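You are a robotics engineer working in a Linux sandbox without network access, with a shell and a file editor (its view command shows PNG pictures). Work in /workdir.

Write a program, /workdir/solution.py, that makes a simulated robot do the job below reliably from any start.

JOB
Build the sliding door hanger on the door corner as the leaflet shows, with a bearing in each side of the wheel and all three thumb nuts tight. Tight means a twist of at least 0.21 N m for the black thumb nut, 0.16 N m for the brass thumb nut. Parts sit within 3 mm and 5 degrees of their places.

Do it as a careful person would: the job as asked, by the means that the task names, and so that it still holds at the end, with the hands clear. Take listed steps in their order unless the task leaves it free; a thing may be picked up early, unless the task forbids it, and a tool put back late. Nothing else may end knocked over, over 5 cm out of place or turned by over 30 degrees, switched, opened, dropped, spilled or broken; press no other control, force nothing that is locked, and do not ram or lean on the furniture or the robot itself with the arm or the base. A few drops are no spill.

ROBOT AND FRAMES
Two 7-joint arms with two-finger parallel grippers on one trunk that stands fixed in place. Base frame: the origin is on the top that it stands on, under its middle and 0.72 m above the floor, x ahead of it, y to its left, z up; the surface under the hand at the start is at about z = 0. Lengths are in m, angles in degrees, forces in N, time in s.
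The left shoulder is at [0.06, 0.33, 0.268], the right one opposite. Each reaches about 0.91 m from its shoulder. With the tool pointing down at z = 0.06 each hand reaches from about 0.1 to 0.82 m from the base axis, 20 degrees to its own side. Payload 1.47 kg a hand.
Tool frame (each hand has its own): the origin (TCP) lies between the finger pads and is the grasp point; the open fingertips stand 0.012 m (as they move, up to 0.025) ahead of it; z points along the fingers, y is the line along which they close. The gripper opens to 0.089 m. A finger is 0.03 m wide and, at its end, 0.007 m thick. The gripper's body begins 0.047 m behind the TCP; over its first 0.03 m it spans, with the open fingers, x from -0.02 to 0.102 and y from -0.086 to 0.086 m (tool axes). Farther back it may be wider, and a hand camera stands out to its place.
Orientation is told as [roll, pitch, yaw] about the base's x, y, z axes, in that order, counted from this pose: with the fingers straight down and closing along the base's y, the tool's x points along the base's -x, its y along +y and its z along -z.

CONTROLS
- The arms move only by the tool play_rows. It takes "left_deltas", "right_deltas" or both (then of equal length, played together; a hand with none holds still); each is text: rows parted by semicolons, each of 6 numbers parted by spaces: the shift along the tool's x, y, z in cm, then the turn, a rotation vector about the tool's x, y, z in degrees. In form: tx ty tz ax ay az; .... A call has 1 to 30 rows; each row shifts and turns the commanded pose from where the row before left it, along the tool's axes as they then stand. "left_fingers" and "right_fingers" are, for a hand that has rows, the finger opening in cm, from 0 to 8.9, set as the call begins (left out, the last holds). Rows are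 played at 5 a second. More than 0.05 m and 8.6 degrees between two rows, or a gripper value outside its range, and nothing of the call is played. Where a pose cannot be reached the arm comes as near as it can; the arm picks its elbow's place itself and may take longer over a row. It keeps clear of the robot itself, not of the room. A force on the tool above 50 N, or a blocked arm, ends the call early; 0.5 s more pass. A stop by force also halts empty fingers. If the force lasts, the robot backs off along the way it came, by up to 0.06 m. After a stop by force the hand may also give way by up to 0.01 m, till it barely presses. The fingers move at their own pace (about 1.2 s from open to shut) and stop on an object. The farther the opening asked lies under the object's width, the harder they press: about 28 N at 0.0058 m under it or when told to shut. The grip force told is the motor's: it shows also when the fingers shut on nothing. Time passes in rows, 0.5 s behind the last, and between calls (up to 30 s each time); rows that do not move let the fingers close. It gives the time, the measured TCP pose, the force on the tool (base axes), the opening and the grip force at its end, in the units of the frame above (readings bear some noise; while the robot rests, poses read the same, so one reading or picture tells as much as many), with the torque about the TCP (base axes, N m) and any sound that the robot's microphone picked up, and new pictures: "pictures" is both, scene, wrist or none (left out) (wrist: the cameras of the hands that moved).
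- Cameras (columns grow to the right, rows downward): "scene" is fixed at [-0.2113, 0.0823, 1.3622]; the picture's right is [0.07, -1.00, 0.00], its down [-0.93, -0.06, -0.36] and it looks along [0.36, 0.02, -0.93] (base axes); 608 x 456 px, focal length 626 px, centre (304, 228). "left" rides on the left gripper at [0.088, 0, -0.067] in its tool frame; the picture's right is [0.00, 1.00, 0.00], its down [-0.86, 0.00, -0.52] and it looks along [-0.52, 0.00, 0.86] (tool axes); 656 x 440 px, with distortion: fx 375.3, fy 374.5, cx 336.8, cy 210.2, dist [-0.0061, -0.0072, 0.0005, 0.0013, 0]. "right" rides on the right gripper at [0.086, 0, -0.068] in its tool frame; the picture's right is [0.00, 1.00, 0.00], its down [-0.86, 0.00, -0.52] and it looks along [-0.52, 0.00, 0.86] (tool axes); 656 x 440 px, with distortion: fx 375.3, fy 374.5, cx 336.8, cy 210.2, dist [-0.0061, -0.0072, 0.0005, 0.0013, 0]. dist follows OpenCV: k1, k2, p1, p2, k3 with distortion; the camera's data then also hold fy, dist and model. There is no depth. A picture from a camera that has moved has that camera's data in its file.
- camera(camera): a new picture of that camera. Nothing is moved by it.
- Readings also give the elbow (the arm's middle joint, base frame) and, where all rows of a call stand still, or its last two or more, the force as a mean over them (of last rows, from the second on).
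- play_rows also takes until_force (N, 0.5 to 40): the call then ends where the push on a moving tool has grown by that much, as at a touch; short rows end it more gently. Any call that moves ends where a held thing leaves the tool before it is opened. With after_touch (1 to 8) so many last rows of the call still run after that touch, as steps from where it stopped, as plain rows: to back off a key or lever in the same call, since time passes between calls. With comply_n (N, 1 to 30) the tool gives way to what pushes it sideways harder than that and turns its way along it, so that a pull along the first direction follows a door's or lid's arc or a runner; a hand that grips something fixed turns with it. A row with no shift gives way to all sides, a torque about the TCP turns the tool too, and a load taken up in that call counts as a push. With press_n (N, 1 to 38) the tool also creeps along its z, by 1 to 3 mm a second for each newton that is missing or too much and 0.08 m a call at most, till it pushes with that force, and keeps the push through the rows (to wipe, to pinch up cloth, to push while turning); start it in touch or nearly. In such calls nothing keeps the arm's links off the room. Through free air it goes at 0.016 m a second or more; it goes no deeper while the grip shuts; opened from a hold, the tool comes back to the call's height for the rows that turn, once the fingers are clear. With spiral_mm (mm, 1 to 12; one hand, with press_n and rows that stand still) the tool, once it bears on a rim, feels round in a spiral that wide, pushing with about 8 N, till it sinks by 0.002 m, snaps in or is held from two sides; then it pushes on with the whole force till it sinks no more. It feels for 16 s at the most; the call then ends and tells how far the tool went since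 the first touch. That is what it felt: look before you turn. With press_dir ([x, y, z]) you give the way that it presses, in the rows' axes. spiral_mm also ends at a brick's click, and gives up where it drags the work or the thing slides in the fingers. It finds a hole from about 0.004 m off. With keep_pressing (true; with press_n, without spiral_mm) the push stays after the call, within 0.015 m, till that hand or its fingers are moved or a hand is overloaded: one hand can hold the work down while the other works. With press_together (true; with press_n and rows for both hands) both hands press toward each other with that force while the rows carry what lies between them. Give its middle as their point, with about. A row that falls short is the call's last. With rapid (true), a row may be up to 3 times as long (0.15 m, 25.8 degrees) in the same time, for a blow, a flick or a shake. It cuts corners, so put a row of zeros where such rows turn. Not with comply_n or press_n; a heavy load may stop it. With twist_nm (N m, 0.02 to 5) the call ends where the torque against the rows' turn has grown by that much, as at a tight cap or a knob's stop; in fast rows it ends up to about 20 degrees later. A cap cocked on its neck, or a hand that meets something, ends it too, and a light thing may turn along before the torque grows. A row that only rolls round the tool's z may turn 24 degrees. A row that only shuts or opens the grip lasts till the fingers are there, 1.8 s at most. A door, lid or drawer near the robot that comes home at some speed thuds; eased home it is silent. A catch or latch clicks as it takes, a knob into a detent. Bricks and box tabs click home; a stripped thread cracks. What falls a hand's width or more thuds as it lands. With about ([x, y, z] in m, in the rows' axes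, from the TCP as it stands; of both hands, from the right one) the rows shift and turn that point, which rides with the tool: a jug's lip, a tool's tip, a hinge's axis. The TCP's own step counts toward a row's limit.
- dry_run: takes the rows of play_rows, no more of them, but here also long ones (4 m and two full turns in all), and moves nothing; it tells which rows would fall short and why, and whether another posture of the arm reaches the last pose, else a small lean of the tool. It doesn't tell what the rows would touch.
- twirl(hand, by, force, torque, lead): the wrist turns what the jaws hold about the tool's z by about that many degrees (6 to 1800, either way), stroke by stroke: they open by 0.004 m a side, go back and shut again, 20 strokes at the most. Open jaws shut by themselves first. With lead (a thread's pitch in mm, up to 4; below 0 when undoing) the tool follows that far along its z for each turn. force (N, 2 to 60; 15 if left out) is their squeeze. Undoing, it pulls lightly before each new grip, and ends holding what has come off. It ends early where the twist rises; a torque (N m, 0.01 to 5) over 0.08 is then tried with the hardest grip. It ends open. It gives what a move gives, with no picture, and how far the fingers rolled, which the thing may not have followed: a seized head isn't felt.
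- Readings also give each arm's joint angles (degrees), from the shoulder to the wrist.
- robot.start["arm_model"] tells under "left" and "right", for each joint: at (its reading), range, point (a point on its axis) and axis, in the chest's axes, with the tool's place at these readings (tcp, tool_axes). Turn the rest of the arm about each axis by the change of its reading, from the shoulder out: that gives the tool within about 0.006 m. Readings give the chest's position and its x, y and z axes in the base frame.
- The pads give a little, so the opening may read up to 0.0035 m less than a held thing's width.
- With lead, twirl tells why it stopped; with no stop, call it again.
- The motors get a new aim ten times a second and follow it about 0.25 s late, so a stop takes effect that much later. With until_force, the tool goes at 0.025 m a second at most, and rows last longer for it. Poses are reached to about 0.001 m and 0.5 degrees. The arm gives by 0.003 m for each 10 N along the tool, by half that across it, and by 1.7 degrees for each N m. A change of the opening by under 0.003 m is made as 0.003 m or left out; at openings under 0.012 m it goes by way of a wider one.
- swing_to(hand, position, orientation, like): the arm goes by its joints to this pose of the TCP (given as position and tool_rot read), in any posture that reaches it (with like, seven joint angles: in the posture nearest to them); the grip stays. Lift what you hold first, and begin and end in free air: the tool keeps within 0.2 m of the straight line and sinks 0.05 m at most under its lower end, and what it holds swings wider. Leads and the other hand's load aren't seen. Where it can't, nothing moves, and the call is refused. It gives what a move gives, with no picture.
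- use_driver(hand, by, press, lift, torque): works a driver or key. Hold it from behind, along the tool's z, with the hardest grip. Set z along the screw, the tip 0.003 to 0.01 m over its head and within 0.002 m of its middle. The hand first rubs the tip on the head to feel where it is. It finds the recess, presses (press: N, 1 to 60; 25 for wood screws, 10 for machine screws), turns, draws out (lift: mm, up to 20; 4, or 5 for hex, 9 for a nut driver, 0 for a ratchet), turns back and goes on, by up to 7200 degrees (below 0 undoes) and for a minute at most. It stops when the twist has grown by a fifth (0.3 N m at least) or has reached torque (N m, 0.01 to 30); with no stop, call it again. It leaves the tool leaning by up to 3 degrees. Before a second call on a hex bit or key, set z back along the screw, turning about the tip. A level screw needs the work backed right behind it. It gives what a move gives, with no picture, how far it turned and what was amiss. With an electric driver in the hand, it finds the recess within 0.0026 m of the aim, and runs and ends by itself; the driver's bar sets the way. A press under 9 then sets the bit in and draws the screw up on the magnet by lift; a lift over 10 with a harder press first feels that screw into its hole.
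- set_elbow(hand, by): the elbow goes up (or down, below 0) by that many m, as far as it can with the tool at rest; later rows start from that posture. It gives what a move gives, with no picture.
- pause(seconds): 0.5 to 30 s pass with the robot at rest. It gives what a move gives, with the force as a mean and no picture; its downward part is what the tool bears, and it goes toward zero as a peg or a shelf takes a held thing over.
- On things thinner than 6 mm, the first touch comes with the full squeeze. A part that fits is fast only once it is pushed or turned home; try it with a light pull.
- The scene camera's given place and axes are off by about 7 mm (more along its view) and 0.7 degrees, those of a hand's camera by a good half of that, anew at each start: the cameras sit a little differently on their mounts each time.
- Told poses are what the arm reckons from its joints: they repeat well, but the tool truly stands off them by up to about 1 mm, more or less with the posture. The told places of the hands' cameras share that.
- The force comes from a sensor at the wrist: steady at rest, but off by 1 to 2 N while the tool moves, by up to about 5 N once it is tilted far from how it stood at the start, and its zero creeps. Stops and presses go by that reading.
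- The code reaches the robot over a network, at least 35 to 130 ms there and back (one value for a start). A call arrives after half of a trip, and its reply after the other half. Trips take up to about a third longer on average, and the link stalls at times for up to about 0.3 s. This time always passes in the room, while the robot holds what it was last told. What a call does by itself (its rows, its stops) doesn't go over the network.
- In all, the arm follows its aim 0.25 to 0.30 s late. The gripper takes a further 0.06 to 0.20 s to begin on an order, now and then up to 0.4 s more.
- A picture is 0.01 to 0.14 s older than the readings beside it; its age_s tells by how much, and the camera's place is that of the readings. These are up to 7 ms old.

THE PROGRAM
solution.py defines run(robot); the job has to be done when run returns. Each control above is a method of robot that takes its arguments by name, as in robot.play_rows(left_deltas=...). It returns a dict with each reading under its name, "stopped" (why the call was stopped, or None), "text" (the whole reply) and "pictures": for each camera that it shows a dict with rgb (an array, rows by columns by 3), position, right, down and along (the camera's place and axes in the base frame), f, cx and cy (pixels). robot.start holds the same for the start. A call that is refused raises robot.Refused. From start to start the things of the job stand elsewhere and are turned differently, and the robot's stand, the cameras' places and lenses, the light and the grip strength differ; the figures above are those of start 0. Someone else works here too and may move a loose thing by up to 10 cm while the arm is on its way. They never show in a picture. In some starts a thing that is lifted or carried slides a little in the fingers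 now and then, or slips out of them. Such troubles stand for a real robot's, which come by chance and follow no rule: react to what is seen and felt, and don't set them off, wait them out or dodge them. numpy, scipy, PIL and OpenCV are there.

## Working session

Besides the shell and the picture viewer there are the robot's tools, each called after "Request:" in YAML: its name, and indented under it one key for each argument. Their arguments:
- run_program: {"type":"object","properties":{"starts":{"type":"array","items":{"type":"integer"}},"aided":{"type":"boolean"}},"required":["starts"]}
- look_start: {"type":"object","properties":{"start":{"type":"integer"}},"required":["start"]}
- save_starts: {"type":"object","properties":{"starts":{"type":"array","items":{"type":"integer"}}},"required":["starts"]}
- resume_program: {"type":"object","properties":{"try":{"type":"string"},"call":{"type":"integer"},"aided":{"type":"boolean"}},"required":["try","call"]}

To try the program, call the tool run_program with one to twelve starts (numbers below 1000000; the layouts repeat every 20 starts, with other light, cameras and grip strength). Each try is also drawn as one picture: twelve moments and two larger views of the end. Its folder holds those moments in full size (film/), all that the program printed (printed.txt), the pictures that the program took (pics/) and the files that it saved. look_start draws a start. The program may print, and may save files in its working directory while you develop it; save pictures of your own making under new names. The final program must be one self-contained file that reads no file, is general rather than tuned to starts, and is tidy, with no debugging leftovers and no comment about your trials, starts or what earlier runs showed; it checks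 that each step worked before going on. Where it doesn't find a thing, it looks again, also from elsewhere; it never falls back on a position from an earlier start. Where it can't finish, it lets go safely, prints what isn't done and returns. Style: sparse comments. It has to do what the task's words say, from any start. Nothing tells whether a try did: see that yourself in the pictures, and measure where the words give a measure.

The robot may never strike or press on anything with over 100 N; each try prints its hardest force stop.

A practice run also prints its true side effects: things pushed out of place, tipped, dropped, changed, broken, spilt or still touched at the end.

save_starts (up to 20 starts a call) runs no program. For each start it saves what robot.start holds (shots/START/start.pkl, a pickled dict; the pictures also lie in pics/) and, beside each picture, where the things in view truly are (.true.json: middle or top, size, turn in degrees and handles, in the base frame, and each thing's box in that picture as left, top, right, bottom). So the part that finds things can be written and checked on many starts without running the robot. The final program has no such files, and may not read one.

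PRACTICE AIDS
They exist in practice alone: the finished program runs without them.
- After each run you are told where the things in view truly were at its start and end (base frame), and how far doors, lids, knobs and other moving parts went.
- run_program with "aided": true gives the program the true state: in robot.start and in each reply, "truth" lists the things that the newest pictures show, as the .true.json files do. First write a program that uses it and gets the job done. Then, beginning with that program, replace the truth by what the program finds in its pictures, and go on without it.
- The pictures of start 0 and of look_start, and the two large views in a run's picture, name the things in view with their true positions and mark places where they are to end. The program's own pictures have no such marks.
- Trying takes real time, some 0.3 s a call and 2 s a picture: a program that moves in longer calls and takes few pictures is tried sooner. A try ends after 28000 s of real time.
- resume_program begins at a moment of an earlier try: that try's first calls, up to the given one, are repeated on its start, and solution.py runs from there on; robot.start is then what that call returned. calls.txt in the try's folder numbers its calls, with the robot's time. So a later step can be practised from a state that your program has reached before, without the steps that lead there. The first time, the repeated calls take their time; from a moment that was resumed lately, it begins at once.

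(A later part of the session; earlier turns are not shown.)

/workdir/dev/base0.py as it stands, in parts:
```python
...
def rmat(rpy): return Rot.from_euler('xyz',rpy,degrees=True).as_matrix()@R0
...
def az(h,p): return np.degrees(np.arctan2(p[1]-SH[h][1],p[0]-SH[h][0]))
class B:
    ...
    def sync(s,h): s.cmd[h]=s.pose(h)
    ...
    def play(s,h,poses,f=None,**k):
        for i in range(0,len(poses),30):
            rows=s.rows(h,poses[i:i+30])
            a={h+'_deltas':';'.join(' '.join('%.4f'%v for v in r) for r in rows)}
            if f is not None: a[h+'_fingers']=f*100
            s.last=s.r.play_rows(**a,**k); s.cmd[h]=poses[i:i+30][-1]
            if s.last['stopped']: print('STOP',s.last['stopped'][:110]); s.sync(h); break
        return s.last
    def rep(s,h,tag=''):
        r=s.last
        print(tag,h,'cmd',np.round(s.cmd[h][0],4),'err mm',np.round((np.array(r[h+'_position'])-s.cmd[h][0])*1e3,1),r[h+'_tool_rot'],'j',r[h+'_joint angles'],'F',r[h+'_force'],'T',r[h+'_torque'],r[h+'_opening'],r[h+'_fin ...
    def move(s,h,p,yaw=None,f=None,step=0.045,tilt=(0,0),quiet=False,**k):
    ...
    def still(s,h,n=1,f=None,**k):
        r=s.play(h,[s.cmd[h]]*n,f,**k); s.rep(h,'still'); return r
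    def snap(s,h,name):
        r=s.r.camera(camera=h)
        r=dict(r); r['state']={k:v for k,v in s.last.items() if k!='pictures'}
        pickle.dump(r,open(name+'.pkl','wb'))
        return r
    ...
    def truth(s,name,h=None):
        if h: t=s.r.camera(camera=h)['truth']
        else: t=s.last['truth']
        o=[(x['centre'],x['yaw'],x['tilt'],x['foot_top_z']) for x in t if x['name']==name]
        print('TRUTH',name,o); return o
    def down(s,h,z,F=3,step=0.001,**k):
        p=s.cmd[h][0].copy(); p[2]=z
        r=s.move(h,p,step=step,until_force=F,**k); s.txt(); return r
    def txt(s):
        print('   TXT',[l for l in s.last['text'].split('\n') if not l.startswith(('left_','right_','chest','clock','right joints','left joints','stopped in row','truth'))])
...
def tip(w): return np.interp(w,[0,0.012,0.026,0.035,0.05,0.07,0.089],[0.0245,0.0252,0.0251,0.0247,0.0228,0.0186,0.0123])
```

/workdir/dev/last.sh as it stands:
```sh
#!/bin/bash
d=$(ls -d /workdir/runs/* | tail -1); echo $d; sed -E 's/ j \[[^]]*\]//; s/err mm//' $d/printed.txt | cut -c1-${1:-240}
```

```bash
cd /workdir; dev/last.sh 600
```

```text
/workdir/runs/006_start0
 right cmd [0.3999 0.0251 0.12  ]  [ 0.7 -0.3  0.2] [0.2, -0.2, -120.0] F [0.2, 0.0, -0.1] T [0.0, 0.03, 0.01] 0.0887 0.0 t 3.6
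+x (0.4 -0.2 0.6|0.2 -0.1 0.2) (0.2 -0.2 0.6|0.2 -0.1 0.2) (0.0 -0.2 0.6|0.2 -0.1 0.2) (-0.2 -0.2 0.6|0.2 -0.1 0.2) (0.6 -0.0 0.4|0.2 -0.1 0.2) (0.4 -0.0 0.4|0.2 -0.1 0.2) (0.2 0.1 0.4|0.2 -0.1 0.2) (0.0 -0.0 0.4|0.2 -0.1 0.2) (-0.2 -0.0 0.4|0.2 -0.1 0.2) (0.6 -0.1 0.4|0.2 -0.1 0.2)
-x (0.7 -0.0 0.5|0.2 -0.1 0.2) (-0.2 -0.2 0.4|0.2 -0.1 0.2) (0.0 -0.3 0.4|0.2 -0.1 0.2) (0.2 -0.2 0.4|0.2 -0.1 0.2) (0.4 -0.3 0.4|0.2 -0.1 0.2) (0.6 -0.2 0.4|0.2 -0.1 0.2) (-0.3 -0.1 0.2|0.2 -0.1 0.2) (0.0 -0.1 0.1|0.2 -0.1 0.2) (0.2 -0.1 0.1|0.2 -0.1 0.2) (0.4 -0.1 0.1|0.2 -0.1 0.2)
+y (0.4 -0.3 0.1|0.2 -0.1 0.2) (0.4 -0.5 0.1|0.2 -0.1 0.2) (0.5 0.5 0.5|0.2 -0.1 0.2) (0.5 0.2 0.5|0.2 -0.1 0.2) (0.5 0.0 0.5|0.2 -0.1 0.2) (0.5 -0.2 0.5|0.2 -0.1 0.2) (0.3 0.5 0.2|0.2 -0.1 0.2) (0.4 0.3 0.3|0.2 -0.1 0.2) (0.4 0.1 0.3|0.2 -0.1 0.2) (0.4 -0.1 0.3|0.2 -0.1 0.2)
-y (0.4 0.1 0.3|0.2 -0.1 0.2) (0.4 0.3 0.3|0.2 -0.1 0.2) (0.4 0.5 0.3|0.2 -0.1 0.2) (0.4 0.7 0.3|0.2 -0.1 0.2) (0.4 -0.2 0.4|0.2 -0.1 0.2) (0.3 0.1 0.3|0.2 -0.1 0.2) (0.3 0.3 0.3|0.2 -0.1 0.2) (0.3 0.5 0.3|0.2 -0.1 0.2) (0.7 -0.4 0.1|0.2 -0.1 0.2) (0.7 -0.2 0.1|0.2 -0.1 0.2)
-z (0.5 -0.2 0.1|0.2 -0.1 0.2) (0.3 -0.1 0.0|0.2 -0.1 0.2) (0.3 -0.1 1.0|0.2 -0.1 0.2) (0.4 -0.2 0.9|0.2 -0.1 0.2) (0.4 -0.2 0.5|0.2 -0.1 0.2) (0.2 -0.1 0.8|0.2 -0.1 0.2) (0.2 -0.2 0.5|0.2 -0.1 0.2) (0.2 -0.4 0.3|0.2 -0.1 0.2) (0.1 -0.3 0.3|0.2 -0.1 0.2) (0.1 -0.3 0.0|0.2 -0.1 0.2) (0.1 -0.4 0.0|0.2 -0.1 0.2) (0.2 -0.3 0.1|0.2 -0.1 0.2)
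+z (0.2 -0.6 0.1|0.2 -0.1 0.2) (0.1 -0.5 0.3|0.2 -0.1 0.2) (0.2 -0.3 0.3|0.2 -0.1 0.2) (0.2 -0.3 0.3|0.2 -0.1 0.2) (0.2 -0.2 0.1|0.2 -0.1 0.2) (0.4 -0.0 0.4|0.2 -0.1 0.2) (0.4 -0.1 0.4|0.2 -0.1 0.2) (0.5 0.1 0.4|0.2 -0.1 0.2) (0.4 0.1 0.5|0.2 -0.1 0.2) (0.4 0.1 0.6|0.2 -0.1 0.2) (0.4 0.2 0.7|0.2 -0.1 0.2) (0.7 0.2 0.8|0.2 -0.1 0.2)
-z5 (0.4 0.2 0.1|0.2 -0.1 0.2) (0.1 -0.1 0.9|0.2 -0.1 0.2) (0.3 0.2 0.4|0.2 -0.1 0.2) (0.4 0.4 0.1|0.2 -0.1 0.2) (0.0 -0.0 0.4|0.2 -0.1 0.2) (0.3 0.1 0.0|0.2 -0.1 0.2) (0.0 -0.0 0.4|0.2 -0.1 0.2) (0.1 0.2 -0.1|0.2 -0.1 0.2)
+z5 (-0.2 -0.2 0.1|0.2 -0.1 0.2) (0.1 -0.1 0.7|0.2 -0.1 0.2) (-0.3 -0.4 0.5|0.2 -0.1 0.2) (0.4 -0.4 0.6|0.2 -0.1 0.2) (0.0 -0.5 0.6|0.2 -0.1 0.2) (-0.2 0.3 0.6|0.2 -0.1 0.2) (-0.3 0.1 0.4|0.2 -0.1 0.2) (0.5 0.1 0.3|0.2 -0.1 0.2)
-z5 (-0.1 0.2 0.3|0.2 -0.1 0.3) (-0.3 0.3 0.2|0.2 -0.1 0.3) (0.0 -0.0 0.8|0.2 -0.1 0.2) (-0.2 -0.0 -0.2|0.2 -0.2 0.2) (-0.1 0.4 0.7|0.2 -0.1 0.2) (-0.1 0.6 0.4|0.2 -0.1 0.2) (0.1 0.3 0.8|0.2 -0.1 0.2) (0.3 0.4 0.2|0.2 -0.1 0.2)
+z5 (-0.1 0.1 0.6|0.2 -0.1 0.2) (-0.1 0.1 0.7|0.2 -0.1 0.2) (-0.4 -0.4 0.5|0.2 -0.1 0.2) (0.0 -0.1 0.8|0.2 -0.1 0.2) (-0.3 -0.0 0.4|0.2 -0.1 0.2) (-0.4 -0.4 0.3|0.2 -0.1 0.2) (-0.1 -0.1 0.6|0.2 -0.1 0.2) (-0.1 -0.1 0.2|0.2 -0.1 0.2)
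0 (0.2 -0.2 0.2|0.2 -0.1 0.2) (0.2 -0.2 0.2|0.2 -0.1 0.2) (0.2 -0.2 0.2|0.2 -0.1 0.2) (0.2 -0.2 0.2|0.2 -0.1 0.2) (0.2 -0.2 0.2|0.2 -0.1 0.2) (0.2 -0.2 0.2|0.2 -0.1 0.2)
 right cmd [ 0.3  -0.1   0.12]  [-0.1 -0.5  0.6] [0.2, 0.0, -119.8] F [0.0, -0.1, -0.1] T [0.0, -0.01, -0.01] 0.0887 0.1 t 94.1
+x (0.0 -0.1 0.6|0.2 -0.1 0.2) (-0.2 -0.1 0.6|0.2 -0.1 0.2) (-0.4 -0.1 0.6|0.2 -0.1 0.2) (0.5 0.0 0.7|0.2 -0.1 0.2) (0.2 0.1 0.7|0.2 -0.1 0.2) (0.0 0.1 0.7|0.2 -0.1 0.2) (-0.2 0.1 0.7|0.2 -0.1 0.2) (0.4 0.0 0.5|0.2 -0.1 0.2) (0.1 0.0 0.6|0.2 -0.1 0.2) (-0.1 0.0 0.6|0.2 -0.1 0.2)
-z5 (0.0 0.1 0.8|0.2 -0.1 0.2) (-0.1 -0.4 -0.1|0.2 -0.1 0.2) (-0.1 -0.3 0.6|0.2 -0.1 0.2) (0.0 -0.2 0.1|0.2 -0.1 0.2) (0.1 -0.2 0.6|0.2 -0.1 0.2) (0.1 -0.2 0.3|0.2 -0.1 0.2) (0.3 -0.1 0.3|0.2 -0.1 0.2) (0.3 -0.1 0.6|0.2 -0.1 0.2)
-z (0.3 -0.1 0.5|0.2 -0.1 0.2) (0.3 -0.2 0.3|0.2 -0.1 0.2) (0.0 -0.2 0.0|0.2 -0.1 0.2) (0.0 -0.4 0.0|0.2 -0.1 0.2) (0.1 -0.4 1.1|0.2 -0.1 0.2) (0.2 -0.5 1.1|0.2 -0.1 0.2) (0.1 -0.4 0.9|0.2 -0.1 0.2) (-0.1 -0.4 1.0|0.2 -0.1 0.2) (-0.2 -0.4 0.6|0.2 -0.1 0.2) (-0.1 -0.5 0.7|0.2 -0.1 0.2) (-0.1 -0.5 0.4|0.2 -0.1 0.2) (0.1 -0.5 0.4|0.2 -0.1 0.2)
 right cmd [ 0.2  -0.2   0.15]  [ 0.  -0.1 -0.3] [0.3, 0.3, -119.7] F [-0.2, -0.9, 0.0] T [0.1, -0.02, 0.01] 0.0887 0.0 t 121.4
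[39.9, -61.7, 3.4, 173.8, 3.0, 67.6, -19.9] [-0.1209, -0.4771, 0.4532]
 right cmd [ 0.165 -0.184  0.1  ]  [0.4 0.  0.6] [0.4, -0.2, -119.8] F [0.0, -0.3, -0.2] T [0.03, -0.02, 0.01] 0.0887 0.0 t 122.5
[40.8, -62.1, 20.7, 180.9, 20.3, 61.4, -19.6] [-0.131, -0.47, 0.4479]
 right cmd [0.4  0.   0.15]  [ 0.5 -0.1 -0.4] [0.2, -0.2, -119.8] F [0.1, -0.5, 0.2] T [0.07, 0.0, 0.0] 0.0887 0.0 t 124.6
[20.6, 6.9, 24.1, 122.9, -3.9, 51.0, -13.2] [0.13, -0.281, 0.553]
   TXT ['right hand out of reach, approached as far as the arm can: row 1']
 right cmd [0.4  0.   0.15]  [ 0.  -0.3 -0.4] [0.2, -0.1, -119.8] F [-0.1, -0.4, 0.0] T [0.06, -0.01, 0.0] 0.0887 0.0 t 125.5
[20.6, 6.7, 24.2, 123.1, -3.8, 50.8, -13.2] [0.129, -0.281, 0.5531]
   TXT []
 right cmd [0.4  0.   0.15]  [ 0.1 -0.2 -0.3] [0.2, -0.1, -119.8] F [0.0, -0.1, 0.3] T [0.01, 0.01, -0.01] 0.0887 0.1 t 126.8
[42.0, 6.2, 2.2, 123.1, -0.6, 50.8, -15.6] [0.1211, -0.273, 0.554]
still right cmd [0.4  0.   0.15]  [ 0.1 -0.2 -0.4] [0.2, -0.1, -119.8] F [0.2, -0.3, -0.2] T [0.02, 0.02, 0.0] 0.0887 0.1 t 127.6
```

```bash
cd /workdir; cat >> dev/base0.py <<'EOF'
def tpick(b,h,name,near,ztip,w,yaw,tag,zs=0.13,sq=0.008):
    xy=np.array(near)
    b.move(h,(xy[0],xy[1],zs),yaw,f=min(0.089,w+0.02),quiet=True)
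    for i in range(5):
        b.play(h,[b.cmd[h]]*3)
        t=[x for x in b.r.camera(camera=h)['truth'] if x['name']==name]
        c=min((np.array(x['centre'][:2]) for x in t),key=lambda c:np.linalg.norm(c-xy))
        if np.linalg.norm(c-xy)<0.002 and i>0: break
        xy=c; b.move(h,(xy[0],xy[1],ztip+0.06),quiet=True)
    b.snap(h,tag+'_pre')
    z=ztip+tip(w)
    b.move(h,(xy[0],xy[1],z),step=0.01)
    b.still(h,2,f=max(0,w-sq)); b.txt()
    b.move(h,(xy[0],xy[1],zs),step=0.02,quiet=True); b.snap(h,tag+'_held')
def home(b,h,p,yaw):
    a=az(h,p); rel=(yaw-a)%360; sg=1 if h=='right' else -1
    b.last=b.r.swing_to(hand=h,position=list(p),orientation=[0,0,yaw],like=[sg*a,5,0,120,0,55,sg*(180-rel)]); b.cmd[h]=(np.array(p,float),rmat([0,0,yaw])); b.rep(h,'swing')
def spiral(b,h,n=8,mm=3):
    b.still(h,2,press_n=n,spiral_mm=mm); b.txt(); b.sync(h)
EOF
cat dev/base0.py > solution.py; cat >> solution.py <<'EOF'
def run(robot):
    b=B(robot); h='right'
    PX,PY=0.3999,0.0251
    tpick(b,h,'axle bolt',(0.165,-0.184),0.030,0.010,-105,'bolt')
    home(b,h,(PX,PY,0.2),-120)
    b.move(h,(PX,PY,0.08)); b.snap(h,'bolt_over')
    b.down(h,0.062,F=4); b.truth('axle bolt',h); b.snap(h,'bolt_in')
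    b.still(h,2,f=0.03)
    b.move(h,(PX,PY,0.13)); b.truth('axle bolt',h); b.snap(h,'bolt_done')
    tpick(b,h,'ball bearing',(0.442,-0.113),0.002,0.026,-120,'b1')
    b.move(h,(PX,PY,0.13),-120); b.move(h,(PX,PY,0.108)); b.snap(h,'b1_over'); b.truth('ball bearing',h)
    r=b.down(h,0.09,F=3); b.truth('ball bearing',h); b.truth('axle bolt',h)
    if r['stopped']: spiral(b,h); b.truth('ball bearing',h); b.truth('axle bolt',h)
    r=b.down(h,0.04,F=5,step=0.003); b.truth('ball bearing',h); b.truth('axle bolt',h)
    b.still(h,2,f=0.04); b.move(h,(PX,PY,0.13)); b.truth('ball bearing',h); b.snap(h,'b1_done')
    tpick(b,h,'grooved wheel',(0.212,-0.007),0.002,0.058,-120,'wheel')
    b.move(h,(PX,PY,0.13),-120); b.move(h,(PX,PY,0.105)); b.snap(h,'w_over'); b.truth('grooved wheel',h)
    r=b.down(h,0.06,F=3,step=0.003); b.truth('grooved wheel',h)
    r=b.down(h,0.035,F=3); b.truth('grooved wheel',h); b.truth('axle bolt',h)
    spiral(b,h,n=15); b.truth('grooved wheel',h); b.truth('axle bolt',h); b.truth('ball bearing',h)
    b.still(h,2,f=0.072); b.move(h,(PX,PY,0.13)); b.truth('grooved wheel',h); b.snap(h,'w_done')
    tpick(b,h,'ball bearing',(0.102,0.029),0.004,0.026,-60,'b2')
    b.move(h,(PX,PY,0.13),-120); b.move(h,(PX,PY,0.11)); b.snap(h,'b2_over'); b.truth('ball bearing',h)
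    r=b.down(h,0.09,F=3); b.truth('ball bearing',h); b.truth('axle bolt',h)
    if r['stopped']: spiral(b,h); b.truth('ball bearing',h); b.truth('axle bolt',h)
    r=b.down(h,0.055,F=5,step=0.003); b.truth('ball bearing',h); b.truth('axle bolt',h)
    b.still(h,2,f=0.04); b.move(h,(PX,PY,0.13)); b.truth('ball bearing',h); b.truth('grooved wheel',h); b.snap(h,'b2_done')
EOF
```

```text
(no output)
```

Request:
run_program:
  starts: [0]
  aided: true

```text
start 0: the program ran to its end; ended at 106 s after 100 calls; force stops 0; side effects: none; picture: runs/007_start0/film.png
truly, at the start (base frame, m): axle bolt middle [0.165, -0.184, 0.03], turned -15.0 degrees; ball bearing middle [0.442, -0.113, 0.004], turned 141.0 degrees; ball bearing middle [0.102, 0.029, 0.004], turned 156.0 degrees; grooved wheel middle [0.212, -0.007, 0.011], turned -65.0 degrees; steel spacer middle [0.443, -0.228, 0.005], turned -43.0 degrees; hanger strap middle [0.238, 0.22, 0.021], turned -87.0 degrees; black washer middle [0.357, 0.483, 0.024], turned -83.0 degrees; black washer middle [0.364, 0.424, 0.024], turned -83.0 degrees; brass washer middle [0.372, 0.364, 0.024], turned -83.0 degrees; black thumb nut middle [0.565, 0.332, 0.006], turned -42.0 degrees; black thumb nut middle [0.543, 0.123, 0.006], turned 76.0 degrees; brass thumb nut middle [0.417, 0.397, 0.018], turned -73.0 degrees; leaflet middle [0.677, 0.063, 0.133], turned -90.0 degrees; washer board middle [0.404, 0.429, 0.014], turned -83.0 degrees; tape measure middle [0.73, 0.6, 0.033], turned -101.0 degrees
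truly, at the end (base frame, m): axle bolt middle [0.4, 0.025, 0.044], turned -30.0 degrees; ball bearing middle [0.4, 0.025, 0.039], turned 98.0 degrees; grooved wheel middle [0.4, 0.025, 0.031], turned -66.0 degrees; steel spacer middle [0.443, -0.228, 0.005], turned -43.0 degrees; hanger strap middle [0.238, 0.22, 0.021], turned -87.0 degrees; black washer middle [0.357, 0.483, 0.024], turned -83.0 degrees; black washer middle [0.364, 0.424, 0.024], turned -83.0 degrees; brass washer middle [0.372, 0.364, 0.024], turned -83.0 degrees; black thumb nut middle [0.565, 0.332, 0.006], turned -42.0 degrees; black thumb nut middle [0.543, 0.123, 0.006], turned 76.0 degrees; brass thumb nut middle [0.417, 0.397, 0.018], turned -73.0 degrees; leaflet middle [0.677, 0.063, 0.133], turned -90.0 degrees; strap rest middle [0.238, 0.22, 0.009], turned -87.0 degrees; washer board middle [0.404, 0.429, 0.014], turned -83.0 degrees; tape measure middle [0.73, 0.6, 0.033], turned -101.0 degrees
13  ] err mm [ 0.4 -0.1 -0.5] [0.0, 0.2, -120.2] j [46.7, 11.0, -0.6, 120.7, 0.2, 48.1, -13.7] F [0.0, -0.6, -0.1] T [0.08, 0.01, 0.0] 0.0716 0.0 t 81.1
TRUTH grooved wheel [([0.4, 0.024, 0.031], -66.0, 0, [0.02, 0.042])]
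 right cmd [0.102  0.029  0.0291] err mm [ 0.7  0.9 -0.1] [-0.1, 0.2, -60.1] j [62.9, 4.6, 19.6, 151.4, -3.2, 24.2, -34.5] F [0.4, -0.4, -0.1] T [0.06, 0.04, -0.01] 0.0455 0.0 t 88.5
still right cmd [0.102  0.029  0.0291] err mm [ 0.7  0.9 -0.1] [-0.1, 0.3, -60.1] j [62.9, 4.6, 19.6, 151.5, -3.2, 24.1, -34.5] F [0.4, -0.5, 0.1] T [0.06, 0.06, 0.0] 0.0255 27.3 t 90.7
   TXT []
 right cmd [0.3999 0.0251 0.13  ] err mm [ 0.9 -0.2 -0.2] [-0.1, -0.1, -120.2] j [44.6, 11.2, 1.6, 120.2, -0.3, 48.7, -13.5] F [0.3, 0.0, -0.2] T [0.0, 0.05, 0.0] 0.0255 27.4 t 94.8
 right cmd [0.3999 0.0251 0.11  ] err mm [0.1 0.  0.1] [-0.1, 0.0, -120.1] j [44.6, 13.1, 1.7, 121.4, -0.5, 45.6, -13.4] F [-0.3, -0.3, -0.3] T [0.04, -0.05, -0.01] 0.0255 27.2 t 95.6
TRUTH ball bearing [([0.4, 0.024, 0.024], 144.0, 0, [0.02, 0.028]), ([0.4, 0.025, 0.085], 96.0, 0, [0.081, 0.089])]
 right cmd [0.3999 0.0251 0.09  ] err mm [ 0.5  0.2 -1.4] [-0.1, -0.1, -120.1] j [44.5, 15.4, 1.8, 122.2, -0.6, 42.4, -13.3] F [-0.1, -0.7, -0.2] T [0.08, 0.0, 0.0] 0.0255 27.3 t 100.5
   TXT []
TRUTH ball bearing [([0.4, 0.024, 0.024], 144.0, 0, [0.02, 0.028]), ([0.4, 0.025, 0.064], 96.0, 0, [0.059, 0.068])]
TRUTH axle bolt [([0.4, 0.025, 0.044], -30.0, 0, [0.013, 0.074])]
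STOP stopped in row 10 (right hand): the force on the tool changed by as much as was asked; the commanded pose now 
 right cmd [0.4007 0.0256 0.0669] err mm [0. 0. 0.] [-0.1, 0.0, -120.1] j [44.3, 18.0, 1.9, 122.9, -0.8, 39.2, -13.1] F [0.1, -0.3, 0.5] T [0.06, 0.03, 0.0] 0.0255 27.4 t 103.0
   TXT []
TRUTH ball bearing [([0.4, 0.025, 0.024], 144.0, 0, [0.019, 0.028]), ([0.4, 0.025, 0.042], 96.0, 0, [0.038, 0.046])]
TRUTH axle bolt [([0.4, 0.025, 0.044], -30.0, 0, [0.013, 0.074])]
still right cmd [0.4007 0.0256 0.0669] err mm [ 0.   0.  -0.1] [-0.1, 0.0, -120.1] j [44.3, 18.0, 1.9, 122.9, -0.8, 39.2, -13.1] F [0.4, -0.5, -0.2] T [0.07, 0.07, 0.0] 0.0397 0.1 t 104.5
 right cmd [0.3999 0.0251 0.13  ] err mm [-0.9 -1.  -0.2] [0.0, 0.0, -120.0] j [43.8, 10.8, 2.5, 120.8, -0.6, 48.4, -13.3] F [0.0, -0.3, 0.1] T [0.03, 0.0, 0.01] 0.0397 0.1 t 105.5
TRUTH ball bearing [([0.4, 0.025, 0.024], 144.0, 0, [0.02, 0.028]), ([0.4, 0.025, 0.039], 98.0, 0, [0.035, 0.043])]
TRUTH grooved wheel [([0.4, 0.025, 0.031], -66.0, 0, [0.02, 0.042])]
```

```bash
cd /workdir; dev/last.sh 300 | grep -v '^   TXT \[\]'
```

```text
/workdir/runs/007_start0
 right cmd [ 0.165  -0.184   0.0551]  [ 0.2 -0.2  0. ] [0.0, -0.1, -105.1] F [-0.2, 0.0, 0.1] T [0.01, -0.02, 0.0] 0.0299 0.1 t 9.5
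still right cmd [ 0.165  -0.184   0.0551]  [ 0.1 -0.2 -0.1] [0.0, -0.1, -105.1] F [-0.3, -0.1, 0.1] T [0.02, -0.02, 0.0] 0.0096 18.2 t 11.1
swing right cmd [0.3999 0.0251 0.2   ]  [-0.2  0.6  0.3] [0.1, -0.2, -120.2] F [-0.2, -0.1, -0.4] T [0.01, -0.04, 0.0] 0.0096 18.1 t 15.3
 right cmd [0.3999 0.0251 0.08  ]  [0.  0.3 0.4] [0.1, -0.2, -120.2] F [0.2, 0.3, -0.4] T [-0.02, 0.02, -0.01] 0.0096 18.2 t 16.5
STOP stopped in row 14 (right hand): the force on the tool changed by as much as was asked; the commanded pose now 
 right cmd [0.4002 0.0253 0.0679]  [0. 0. 0.] [0.1, -0.2, -120.2] F [-0.1, -0.1, 0.3] T [-0.02, 0.01, 0.0] 0.0096 18.4 t 19.9
TRUTH axle bolt [([0.4, 0.025, 0.044], -30.0, 0, [0.013, 0.074])]
still right cmd [0.4002 0.0253 0.0679]  [0. 0. 0.] [0.2, -0.2, -120.2] F [-0.1, 0.2, -0.3] T [-0.04, -0.01, 0.0] 0.0296 0.1 t 21.4
 right cmd [0.3999 0.0251 0.13  ]  [-0.5 -0.7  0.1] [-0.1, 0.3, -120.2] F [-0.1, 0.1, -0.2] T [-0.02, -0.01, 0.0] 0.0296 0.0 t 22.4
TRUTH axle bolt [([0.4, 0.025, 0.044], -30.0, 0, [0.013, 0.074])]
 right cmd [ 0.442  -0.113   0.0271]  [-0.1 -0.5 -0.5] [-0.2, 0.2, -119.9] F [-0.1, 0.1, 0.1] T [-0.03, -0.01, 0.0] 0.0455 0.1 t 29.1
still right cmd [ 0.442  -0.113   0.0271]  [-0.1 -0.5 -0.4] [-0.2, 0.2, -119.9] F [-0.1, 0.0, 0.2] T [-0.01, 0.0, 0.0] 0.0255 27.5 t 31.4
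 right cmd [0.3999 0.0251 0.13  ]  [-0.8 -1.  -0.1] [-0.1, 0.1, -120.0] F [0.0, 0.0, -0.5] T [0.0, 0.0, 0.0] 0.0255 27.5 t 34.7
 right cmd [0.3999 0.0251 0.108 ]  [-0.2 -0.2  0.7] [-0.1, 0.2, -119.9] F [0.4, 0.0, -0.3] T [-0.01, 0.06, 0.0] 0.0255 26.9 t 35.5
TRUTH ball bearing [([0.399, 0.024, 0.086], 141.0, 0, [0.082, 0.09]), ([0.102, 0.029, 0.004], 156.0, 0, [0.0, 0.008])]
 right cmd [0.3999 0.0251 0.09  ]  [-0.3  0.   0.9] [-0.1, 0.2, -119.9] F [0.3, -0.4, -0.1] T [0.06, 0.03, 0.0] 0.0255 27.4 t 39.8
TRUTH ball bearing [([0.4, 0.025, 0.068], 140.0, 0, [0.064, 0.072]), ([0.102, 0.029, 0.004], 156.0, 0, [0.0, 0.008])]
TRUTH axle bolt [([0.4, 0.025, 0.044], -30.0, 0, [0.013, 0.074])]
STOP stopped in row 17 (right hand): the force on the tool changed by as much as was asked; the commanded pose now 
 right cmd [0.3997 0.0253 0.0462]  [0. 0. 0.] [-0.1, 0.2, -120.0] F [0.3, -0.2, 0.6] T [0.05, 0.03, 0.01] 0.0255 27.1 t 43.9
TRUTH ball bearing [([0.4, 0.025, 0.024], 140.0, 0, [0.019, 0.028]), ([0.102, 0.029, 0.004], 156.0, 0, [0.0, 0.008])]
TRUTH axle bolt [([0.4, 0.025, 0.044], -30.0, 0, [0.013, 0.074])]
still right cmd [0.3997 0.0253 0.0462]  [ 0.   0.  -0.1] [-0.1, 0.2, -120.0] F [0.2, -0.3, 0.0] T [0.04, 0.02, 0.01] 0.0397 0.0 t 45.4
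 right cmd [0.3999 0.0251 0.13  ]  [ 0.1 -0.9  0. ] [-0.1, 0.3, -119.9] F [0.0, 0.1, 0.0] T [-0.01, 0.0, 0.0] 0.0397 0.0 t 46.4
TRUTH ball bearing [([0.4, 0.025, 0.024], 140.0, 0, [0.02, 0.028]), ([0.102, 0.029, 0.004], 156.0, 0, [0.0, 0.008])]
 right cmd [ 0.212  -0.007   0.0231]  [-0.2 -1.6 -0.2] [0.0, -0.2, -119.8] F [0.1, 0.0, -0.2] T [0.0, 0.02, 0.01] 0.0777 0.0 t 53.1
still right cmd [ 0.212  -0.007   0.0231]  [-0.2 -1.6 -0. ] [0.0, -0.1, -119.8] F [0.1, 0.0, 0.0] T [0.01, 0.01, 0.01] 0.0577 27.0 t 55.3
 right cmd [0.3999 0.0251 0.13  ]  [ 0.  -0.1 -0.3] [0.0, -0.1, -119.8] F [0.1, -0.4, -0.5] T [0.06, 0.01, 0.0] 0.0577 26.9 t 58.7
 right cmd [0.3999 0.0251 0.105 ]  [-0.1 -0.3  0.1] [0.0, -0.1, -119.9] F [-0.1, -0.2, -0.5] T [0.02, -0.03, 0.01] 0.0577 27.1 t 59.5
TRUTH grooved wheel [([0.4, 0.026, 0.093], -66.0, 0, [0.082, 0.104])]
 right cmd [0.3999 0.0251 0.06  ]  [-0.3 -0.1 -0.2] [0.0, -0.1, -119.8] F [0.1, -0.3, -0.5] T [0.04, 0.01, 0.01] 0.0577 27.2 t 63.2
TRUTH grooved wheel [([0.4, 0.026, 0.047], -66.0, 0, [0.036, 0.058])]
STOP stopped in row 20 (right hand): the force on the tool changed by as much as was asked; the commanded pose now 
 right cmd [0.3998 0.0247 0.0432]  [0. 0. 0.] [0.0, -0.1, -119.8] F [0.0, -0.2, 0.3] T [0.0, 0.02, 0.01] 0.0577 27.0 t 67.8
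TRUTH grooved wheel [([0.401, 0.026, 0.031], -66.0, 0, [0.02, 0.042])]
TRUTH axle bolt [([0.4, 0.025, 0.044], -30.0, 0, [0.013, 0.074])]
STOP stopped in row 2 (right hand): it sank and bears again, or is held from two sides; the commanded pose is now t
still right cmd [0.3983 0.0217 0.0431]  [0. 0. 0.] [-0.2, 1.8, -120.1] F [0.0, -0.3, 1.6] T [0.0, 0.05, 0.0] 0.0577 27.5 t 78.5
   TXT ['the right tool went since the first touch: [-0.0013, -0.003, -0.0002]']
TRUTH grooved wheel [([0.4, 0.024, 0.031], -66.0, 1, [0.02, 0.043])]
TRUTH axle bolt [([0.4, 0.025, 0.044], -30.0, 0, [0.013, 0.074])]
TRUTH ball bearing [([0.4, 0.024, 0.024], 144.0, 1, [0.019, 0.028]), ([0.102, 0.029, 0.004], 156.0, 0, [0.0, 0.008])]
still right cmd [0.3983 0.0217 0.0431]  [ 0.   0.1 -0.1] [-0.2, 1.8, -120.2] F [0.1, -0.6, -0.1] T [0.08, 0.0, 0.0] 0.0716 0.0 t 80.1
 right cmd [0.3999 0.0251 0.13  ]  [ 0.4 -0.1 -0.5] [0.0, 0.2, -120.2] F [0.0, -0.6, -0.1] T [0.08, 0.01, 0.0] 0.0716 0.0 t 81.1
TRUTH grooved wheel [([0.4, 0.024, 0.031], -66.0, 0, [0.02, 0.042])]
 right cmd [0.102  0.029  0.0291]  [ 0.7  0.9 -0.1] [-0.1, 0.2, -60.1] F [0.4, -0.4, -0.1] T [0.06, 0.04, -0.01] 0.0455 0.0 t 88.5
still right cmd [0.102  0.029  0.0291]  [ 0.7  0.9 -0.1] [-0.1, 0.3, -60.1] F [0.4, -0.5, 0.1] T [0.06, 0.06, 0.0] 0.0255 27.3 t 90.7
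 right cmd [0.3999 0.0251 0.13  ]  [ 0.9 -0.2 -0.2] [-0.1, -0.1, -120.2] F [0.3, 0.0, -0.2] T [0.0, 0.05, 0.0] 0.0255 27.4 t 94.8
 right cmd [0.3999 0.0251 0.11  ]  [0.1 0.  0.1] [-0.1, 0.0, -120.1] F [-0.3, -0.3, -0.3] T [0.04, -0.05, -0.01] 0.0255 27.2 t 95.6
TRUTH ball bearing [([0.4, 0.024, 0.024], 144.0, 0, [0.02, 0.028]), ([0.4, 0.025, 0.085], 96.0, 0, [0.081, 0.089])]
 right cmd [0.3999 0.0251 0.09  ]  [ 0.5  0.2 -1.4] [-0.1, -0.1, -120.1] F [-0.1, -0.7, -0.2] T [0.08, 0.0, 0.0] 0.0255 27.3 t 100.5
TRUTH ball bearing [([0.4, 0.024, 0.024], 144.0, 0, [0.02, 0.028]), ([0.4, 0.025, 0.064], 96.0, 0, [0.059, 0.068])]
TRUTH axle bolt [([0.4, 0.025, 0.044], -30.0, 0, [0.013, 0.074])]
STOP stopped in row 10 (right hand): the force on the tool changed by as much as was asked; the commanded pose now 
 right cmd [0.4007 0.0256 0.0669]  [0. 0. 0.] [-0.1, 0.0, -120.1] F [0.1, -0.3, 0.5] T [0.06, 0.03, 0.0] 0.0255 27.4 t 103.0
TRUTH ball bearing [([0.4, 0.025, 0.024], 144.0, 0, [0.019, 0.028]), ([0.4, 0.025, 0.042], 96.0, 0, [0.038, 0.046])]
TRUTH axle bolt [([0.4, 0.025, 0.044], -30.0, 0, [0.013, 0.074])]
still right cmd [0.4007 0.0256 0.0669]  [ 0.   0.  -0.1] [-0.1, 0.0, -120.1] F [0.4, -0.5, -0.2] T [0.07, 0.07, 0.0] 0.0397 0.1 t 104.5
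 right cmd [0.3999 0.0251 0.13  ]  [-0.9 -1.  -0.2] [0.0, 0.0, -120.0] F [0.0, -0.3, 0.1] T [0.03, 0.0, 0.01] 0.0397 0.1 t 105.5
TRUTH ball bearing [([0.4, 0.025, 0.024], 144.0, 0, [0.02, 0.028]), ([0.4, 0.025, 0.039], 98.0, 0, [0.035, 0.043])]
TRUTH grooved wheel [([0.4, 0.025, 0.031], -66.0, 0, [0.02, 0.042])]
```

```bash
cd /workdir; cat dev/base0.py > solution.py; cat >> solution.py <<'EOF'
def put(b,h,name,xy,ztop,zend,off,w,tag,yaw):
    b.move(h,(xy[0],xy[1],0.14),yaw,quiet=True); b.move(h,(xy[0],xy[1],ztop+off+0.006),quiet=True); b.snap(h,tag+'_over'); b.truth(name,h)
    r=b.down(h,ztop+off-0.006,F=3)
    if r['stopped']: b.truth(name,h); spiral(b,h); b.truth(name,h)
    r=b.down(h,zend+off-0.004,F=5,step=0.002); b.truth(name,h)
    b.still(h,2,f=w+0.012); b.move(h,(xy[0],xy[1],0.14),quiet=True); b.truth(name,h); b.snap(h,tag+'_done')
def run(robot):
    b=B(robot); h='right'
    b.last=robot.pause(seconds=0.5); b.sync('left'); b.sync('right')
    b.cmd[h]=(np.array([0.3999,0.0251,0.13]),rmat([0,0,-120]))
    PX,PY=0.3999,0.0251
    tpick(b,h,'steel spacer',(0.443,-0.228),0.002,0.018,-120,'sp')
    put(b,h,'steel spacer',(PX,PY),0.074,0.043,0.0272,0.018,'sp',-120)
    b.move('left',(0.35,0.6,0.3),90)
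    tpick(b,h,'hanger strap',(0.238,0.220),0.019,0.040,-87,'strap',zs=0.14)
    put(b,h,'hanger strap',(PX,PY+0.0975),0.074,0.053,0.025,0.04,'strap',-90)
    b.move(h,(0.3,-0.3,0.25),-120)
    h='left'
    tpick(b,h,'brass washer',(0.372,0.364),0.0215,0.030,120,'bw',zs=0.14)
    put(b,h,'brass washer',(PX,PY),0.074,0.058,0.0245,0.03,'bw',90)
    tpick(b,h,'black washer',(0.364,0.424),0.0215,0.026,97,'w1',zs=0.14)
    put(b,h,'black washer',(PX,PY+0.115),0.073,0.058,0.0245,0.026,'w1',90)
    tpick(b,h,'black washer',(0.357,0.483),0.0215,0.026,97,'w2',zs=0.14)
    put(b,h,'black washer',(PX,PY+0.195),0.073,0.058,0.0245,0.026,'w2',90)
    tpick(b,h,'black thumb nut',(0.565,0.332),0.003,0.028,180,'n1',zs=0.14)
    xy=(PX,PY+0.195)
    b.move(h,(xy[0],xy[1],0.14),150,quiet=True); b.move(h,(xy[0],xy[1],0.107),quiet=True); b.snap(h,'n1_over'); b.truth('black thumb nut',h)
    r=b.down(h,0.085,F=3); b.truth('black thumb nut',h)
EOF
```

```text
(no output)
```

Request:
resume_program:
  try: "runs/007_start0"
  call: 100
  aided: true

```text
start 0: the program ran to its end; ended at 271 s after 134 calls; force stops 0; side effects: hg nut0 is still touched; picture: runs/008_start0/film.png
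truly, at the start (base frame, m): axle bolt middle [0.165, -0.184, 0.03], turned -15.0 degrees; ball bearing middle [0.442, -0.113, 0.004], turned 141.0 degrees; ball bearing middle [0.102, 0.029, 0.004], turned 156.0 degrees; grooved wheel middle [0.212, -0.007, 0.011], turned -65.0 degrees; steel spacer middle [0.443, -0.228, 0.005], turned -43.0 degrees; hanger strap middle [0.238, 0.22, 0.021], turned -87.0 degrees; black washer middle [0.357, 0.483, 0.024], turned -83.0 degrees; black washer middle [0.364, 0.424, 0.024], turned -83.0 degrees; brass washer middle [0.372, 0.364, 0.024], turned -83.0 degrees; black thumb nut middle [0.565, 0.332, 0.006], turned -42.0 degrees; black thumb nut middle [0.543, 0.123, 0.006], turned 76.0 degrees; brass thumb nut middle [0.417, 0.397, 0.018], turned -73.0 degrees; leaflet middle [0.677, 0.063, 0.133], turned -90.0 degrees; washer board middle [0.404, 0.429, 0.014], turned -83.0 degrees; tape measure middle [0.73, 0.6, 0.033], turned -101.0 degrees
truly, at the end (base frame, m): grooved wheel middle [0.4, 0.025, 0.031], turned -65.0 degrees; hanger strap middle [0.4, 0.123, 0.056], turned -90.0 degrees; black washer middle [0.359, 0.484, 0.024], turned -83.0 degrees; black washer middle [0.4, 0.14, 0.06], turned -90.0 degrees; brass washer middle [0.401, 0.025, 0.06], turned -107.0 degrees; black thumb nut middle [0.4, 0.22, 0.074], turned -72.0 degrees; black thumb nut middle [0.543, 0.123, 0.006], turned 76.0 degrees; brass thumb nut middle [0.417, 0.397, 0.018], turned -74.0 degrees; strap rest middle [0.238, 0.22, 0.009], turned -87.0 degrees; washer board middle [0.404, 0.429, 0.014], turned -84.0 degrees; leaflet middle [0.677, 0.063, 0.133], turned -90.0 degrees
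0.483, 0.024], -83.0, 0, [0.022, 0.025]), ([0.4, 0.14, 0.06], -90.0, 0, [0.058, 0.061])]
 left cmd [0.355  0.483  0.0466] err mm [-1.   0.2  1.2] [-0.2, -0.1, 97.0] j [-27.9, -4.4, 0.4, 157.3, 0.0, 26.9, -110.4] F [0.4, 0.0, 0.1] T [0.01, 0.06, 0.01] 0.0461 0.0 t 237.8
STOP stopped in row 2 (left hand): the held thing left the tool; the commanded pose is now the measured one
still left cmd [0.3534 0.4834 0.0506] err mm [0. 0. 0.] [-0.1, -0.1, 97.1] j [-28.0, -5.0, 0.4, 157.3, 0.0, 27.5, -110.5] F [-0.8, -0.2, 0.7] T [0.0, 0.0, 0.01] 0.0145 0.5 t 239.6
   TXT []
TRUTH black washer [([0.359, 0.484, 0.024], -83.0, 0, [0.022, 0.025]), ([0.4, 0.14, 0.06], -90.0, 0, [0.058, 0.061])]
 left cmd [0.3999 0.2201 0.0915] err mm [ 0.1 -0.2 -0.2] [-0.1, 0.0, 90.0] j [-9.0, -8.5, 27.5, 150.7, 6.4, 36.9, -76.8] F [0.1, 0.1, 0.2] T [0.0, 0.02, 0.0] 0.0177 0.0 t 248.9
   TXT []
STOP stopped in row 7 (left hand): the force on the tool changed by as much as was asked; the commanded pose now li
 left cmd [0.4007 0.2201 0.0831] err mm [0. 0. 0.] [0.0, 0.0, 90.0] j [-9.1, -6.9, 27.6, 150.9, 5.5, 35.3, -76.2] F [0.0, 0.1, 0.8] T [0.03, 0.05, 0.0] 0.0177 0.3 t 250.9
   TXT []
TRUTH black washer [([0.359, 0.484, 0.024], -83.0, 0, [0.022, 0.025]), ([0.4, 0.14, 0.059], -90.0, 0, [0.058, 0.061])]
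still left cmd [0.4007 0.2201 0.0831] err mm [0. 0. 0.] [-0.1, 0.0, 90.0] j [-9.1, -6.9, 27.6, 150.9, 5.4, 35.3, -76.1] F [0.2, -0.3, 0.1] T [0.04, 0.03, 0.0] 0.0377 0.1 t 252.6
TRUTH black washer [([0.359, 0.484, 0.024], -83.0, 0, [0.022, 0.025]), ([0.4, 0.14, 0.06], -90.0, 0, [0.058, 0.061])]
 left cmd [0.565 0.332 0.028] err mm [ 0.  -0.5  0.6] [0.1, 0.2, 179.8] j [-16.5, 25.6, 16.4, 120.5, -12.1, 35.2, 8.1] F [-0.1, 0.3, 0.1] T [-0.04, -0.01, 0.0] 0.0476 0.1 t 262.0
still left cmd [0.565 0.332 0.028] err mm [-0.1 -0.4  0.7] [0.1, 0.2, 179.8] j [-16.5, 25.6, 16.4, 120.5, -12.1, 35.2, 8.1] F [0.2, 0.2, 0.4] T [-0.03, 0.03, 0.0] 0.0273 27.7 t 264.2
   TXT []
TRUTH black thumb nut [([0.399, 0.22, 0.085], -72.0, 1, [0.079, 0.091]), ([0.543, 0.123, 0.006], 76.0, 0, [0.0, 0.012])]
STOP stopped in row 12 (left hand): the force on the tool changed by as much as was asked; the commanded pose now l
 left cmd [0.3996 0.2201 0.0976] err mm [0. 0. 0.] [-0.2, 0.2, 150.3] j [-9.0, -9.8, 27.6, 150.5, 7.0, 38.1, -17.0] F [0.9, 1.1, -0.5] T [-0.04, -0.01, 0.01] 0.0273 27.2 t 271.4
   TXT []
TRUTH black thumb nut [([0.4, 0.22, 0.074], -72.0, 0, [0.068, 0.08]), ([0.543, 0.123, 0.006], 76.0, 0, [0.0, 0.012])]
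```

```bash
cd /workdir; dev/last.sh 300 | grep -v '^   TXT \[\]'
```

```text
/workdir/runs/008_start0
 right cmd [ 0.443  -0.228   0.0272]  [-0.5 -0.3 -0.6] [0.1, 0.1, -120.1] F [-0.1, -0.4, -0.1] T [0.05, -0.03, 0.0] 0.0397 0.1 t 115.1
still right cmd [ 0.443  -0.228   0.0272]  [-0.6 -0.3 -0.7] [0.1, 0.0, -120.1] F [0.0, -0.4, 0.1] T [0.03, -0.01, 0.0] 0.0177 20.4 t 116.7
TRUTH steel spacer [([0.4, 0.025, 0.086], -44.0, 0, [0.081, 0.091])]
 right cmd [0.3999 0.0251 0.0952]  [-0.1 -0.5  0.6] [0.1, 0.0, -120.1] F [-0.1, -0.5, 0.1] T [0.06, -0.02, 0.01] 0.0177 20.7 t 126.2
 right cmd [0.3999 0.0251 0.0662]  [ 0.2 -0.5  2.8] [0.1, 0.0, -120.1] F [-1.1, -1.8, 3.7] T [0.05, 0.03, 0.0] 0.0177 21.1 t 129.8
TRUTH steel spacer [([0.401, 0.026, 0.047], -44.0, 0, [0.042, 0.052])]
still right cmd [0.3999 0.0251 0.0662]  [ 0.1 -0.5  2.8] [0.1, 0.0, -120.1] F [0.0, -0.5, 0.1] T [0.06, -0.01, 0.0] 0.0299 0.0 t 131.6
TRUTH steel spacer [([0.401, 0.026, 0.047], -44.0, 0, [0.042, 0.052])]
 left cmd [0.35 0.6  0.3 ]  [0.3 0.2 0.7] [0.1, 0.1, 89.7] F [-0.2, 0.1, 0.4] T [-0.01, -0.04, 0.0] 0.0887 0.0 t 140.8
 right cmd [0.238  0.22   0.0431]  [-0.1  0.   0.8] [0.0, 0.1, -87.3] F [0.3, -0.5, 0.2] T [0.07, 0.03, 0.02] 0.06 0.2 t 147.9
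still right cmd [0.238  0.22   0.0431]  [-0.2  0.   0.9] [0.0, 0.1, -87.2] F [0.2, -0.4, 0.1] T [0.04, 0.04, 0.01] 0.04 27.4 t 150.1
TRUTH hanger strap [([0.4, 0.122, 0.082], -90.0, 0, [0.08, 0.085])]
 right cmd [0.3999 0.1226 0.093 ]  [-0.4 -1.2  1.3] [0.1, 0.0, -90.3] F [0.4, -0.2, -3.4] T [0.01, 0.01, 0.02] 0.04 27.9 t 157.7
STOP stopped in row 10 (right hand): the force on the tool changed by as much as was asked; the commanded pose now 
 right cmd [0.4    0.1226 0.0793]  [0. 0. 0.] [0.0, 0.0, -90.4] F [-0.4, -1.8, 0.6] T [0.04, 0.12, 0.03] 0.04 28.1 t 160.5
TRUTH hanger strap [([0.4, 0.123, 0.056], -90.0, 0, [0.053, 0.058])]
still right cmd [0.4    0.1226 0.0793]  [-0.1  0.  -0.1] [0.0, 0.0, -90.4] F [0.4, -0.5, -0.1] T [0.05, 0.05, 0.0] 0.0516 0.1 t 162.3
TRUTH hanger strap [([0.4, 0.123, 0.056], -90.0, 0, [0.053, 0.058])]
 right cmd [ 0.3  -0.3   0.25]  [ 1.5 -1.  -0.8] [0.3, 0.4, -119.7] F [0.4, -0.8, 0.2] T [0.1, 0.04, 0.01] 0.0516 0.1 t 166.1
 left cmd [0.372  0.364  0.0464]  [-1.3  0.  -0.5] [0.2, -0.2, 119.9] F [0.0, 0.1, 0.2] T [-0.02, 0.0, 0.01] 0.0499 0.1 t 173.1
still left cmd [0.372  0.364  0.0464]  [-1.2 -0.1  0.5] [0.2, -0.2, 119.9] F [0.0, -0.1, 0.2] T [0.02, 0.0, 0.0] 0.0296 27.1 t 175.4
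TRUTH brass washer [([0.398, 0.025, 0.082], -113.0, 0, [0.08, 0.083])]
STOP stopped in row 12 (left hand): the force on the tool changed by as much as was asked; the commanded pose now l
 left cmd [0.3986 0.025  0.0981]  [0. 0. 0.] [0.0, 0.1, 89.9] F [0.2, -0.1, 0.5] T [0.04, 0.04, 0.0] 0.0296 27.3 t 183.2
TRUTH brass washer [([0.398, 0.025, 0.075], -113.0, 0, [0.074, 0.077])]
still left cmd [0.3986 0.025  0.0981]  [  2.5  -0.4 -16.2] [0.0, -0.2, 89.3] F [-2.3, 2.2, 8.0] T [0.18, 0.1, 0.0] 0.0296 27.5 t 201.7
   TXT ['the left tool went since the first touch: [0.002, 0.0, 0.0]']
TRUTH brass washer [([0.401, 0.025, 0.059], -113.0, 0, [0.058, 0.061])]
STOP stopped in row 2 (left hand): the force on the tool changed by as much as was asked; the commanded pose now li
 left cmd [0.4011 0.0244 0.0821]  [0. 0. 0.] [0.0, -0.1, 90.0] F [-0.3, 0.1, 1.1] T [0.06, -0.02, 0.0] 0.0296 27.1 t 202.8
TRUTH brass washer [([0.401, 0.024, 0.06], -112.0, 0, [0.058, 0.061])]
still left cmd [0.4011 0.0244 0.0821]  [0.  0.2 0. ] [0.0, 0.4, 90.5] F [-0.1, -0.2, -0.1] T [0.03, -0.02, 0.0] 0.0415 0.0 t 204.3
TRUTH brass washer [([0.401, 0.025, 0.06], -107.0, 0, [0.058, 0.061])]
 left cmd [0.364  0.424  0.0466]  [-3.4  0.2 -1.9] [0.1, 0.1, 97.4] F [-0.2, 0.0, -0.1] T [0.01, -0.02, 0.0] 0.0455 0.1 t 212.9
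still left cmd [0.364  0.424  0.0466]  [-2.7 -0.4 -1.7] [0.1, 0.1, 97.4] F [0.1, -0.1, 0.4] T [0.01, -0.03, 0.0] 0.0261 27.6 t 215.1
TRUTH black washer [([0.355, 0.483, 0.024], -83.0, 0, [0.022, 0.025]), ([0.399, 0.14, 0.082], -90.0, 0, [0.08, 0.084])]
 left cmd [0.3999 0.1401 0.0915]  [-0.5  0.2  0.5] [0.2, 0.5, 90.3] F [-0.1, 0.0, -0.1] T [0.01, -0.04, 0.0] 0.0261 27.8 t 224.5
STOP stopped in row 7 (left hand): the force on the tool changed by as much as was asked; the commanded pose now li
 left cmd [0.3993 0.1404 0.0831]  [0. 0. 0.] [0.2, 0.4, 90.3] F [1.2, 0.8, 0.2] T [0.0, -0.04, -0.01] 0.0261 27.5 t 226.4
TRUTH black washer [([0.355, 0.483, 0.024], -83.0, 0, [0.022, 0.025]), ([0.399, 0.14, 0.062], -90.0, 0, [0.06, 0.063])]
still left cmd [0.3993 0.1404 0.0831]  [ 0.   0.  -0.1] [0.2, 0.4, 90.3] F [0.1, 0.2, 0.1] T [-0.02, 0.02, 0.0] 0.038 0.1 t 227.9
TRUTH black washer [([0.355, 0.483, 0.024], -83.0, 0, [0.022, 0.025]), ([0.4, 0.14, 0.06], -90.0, 0, [0.058, 0.061])]
 left cmd [0.355  0.483  0.0466]  [-1.   0.2  1.2] [-0.2, -0.1, 97.0] F [0.4, 0.0, 0.1] T [0.01, 0.06, 0.01] 0.0461 0.0 t 237.8
STOP stopped in row 2 (left hand): the held thing left the tool; the commanded pose is now the measured one
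still left cmd [0.3534 0.4834 0.0506]  [0. 0. 0.] [-0.1, -0.1, 97.1] F [-0.8, -0.2, 0.7] T [0.0, 0.0, 0.01] 0.0145 0.5 t 239.6
TRUTH black washer [([0.359, 0.484, 0.024], -83.0, 0, [0.022, 0.025]), ([0.4, 0.14, 0.06], -90.0, 0, [0.058, 0.061])]
 left cmd [0.3999 0.2201 0.0915]  [ 0.1 -0.2 -0.2] [-0.1, 0.0, 90.0] F [0.1, 0.1, 0.2] T [0.0, 0.02, 0.0] 0.0177 0.0 t 248.9
STOP stopped in row 7 (left hand): the force on the tool changed by as much as was asked; the commanded pose now li
 left cmd [0.4007 0.2201 0.0831]  [0. 0. 0.] [0.0, 0.0, 90.0] F [0.0, 0.1, 0.8] T [0.03, 0.05, 0.0] 0.0177 0.3 t 250.9
TRUTH black washer [([0.359, 0.484, 0.024], -83.0, 0, [0.022, 0.025]), ([0.4, 0.14, 0.059], -90.0, 0, [0.058, 0.061])]
still left cmd [0.4007 0.2201 0.0831]  [0. 0. 0.] [-0.1, 0.0, 90.0] F [0.2, -0.3, 0.1] T [0.04, 0.03, 0.0] 0.0377 0.1 t 252.6
TRUTH black washer [([0.359, 0.484, 0.024], -83.0, 0, [0.022, 0.025]), ([0.4, 0.14, 0.06], -90.0, 0, [0.058, 0.061])]
 left cmd [0.565 0.332 0.028]  [ 0.  -0.5  0.6] [0.1, 0.2, 179.8] F [-0.1, 0.3, 0.1] T [-0.04, -0.01, 0.0] 0.0476 0.1 t 262.0
still left cmd [0.565 0.332 0.028]  [-0.1 -0.4  0.7] [0.1, 0.2, 179.8] F [0.2, 0.2, 0.4] T [-0.03, 0.03, 0.0] 0.0273 27.7 t 264.2
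TRUTH black thumb nut [([0.399, 0.22, 0.085], -72.0, 1, [0.079, 0.091]), ([0.543, 0.123, 0.006], 76.0, 0, [0.0, 0.012])]
STOP stopped in row 12 (left hand): the force on the tool changed by as much as was asked; the commanded pose now l
 left cmd [0.3996 0.2201 0.0976]  [0. 0. 0.] [-0.2, 0.2, 150.3] F [0.9, 1.1, -0.5] T [-0.04, -0.01, 0.01] 0.0273 27.2 t 271.4
TRUTH black thumb nut [([0.4, 0.22, 0.074], -72.0, 0, [0.068, 0.08]), ([0.543, 0.123, 0.006], 76.0, 0, [0.0, 0.012])]
```

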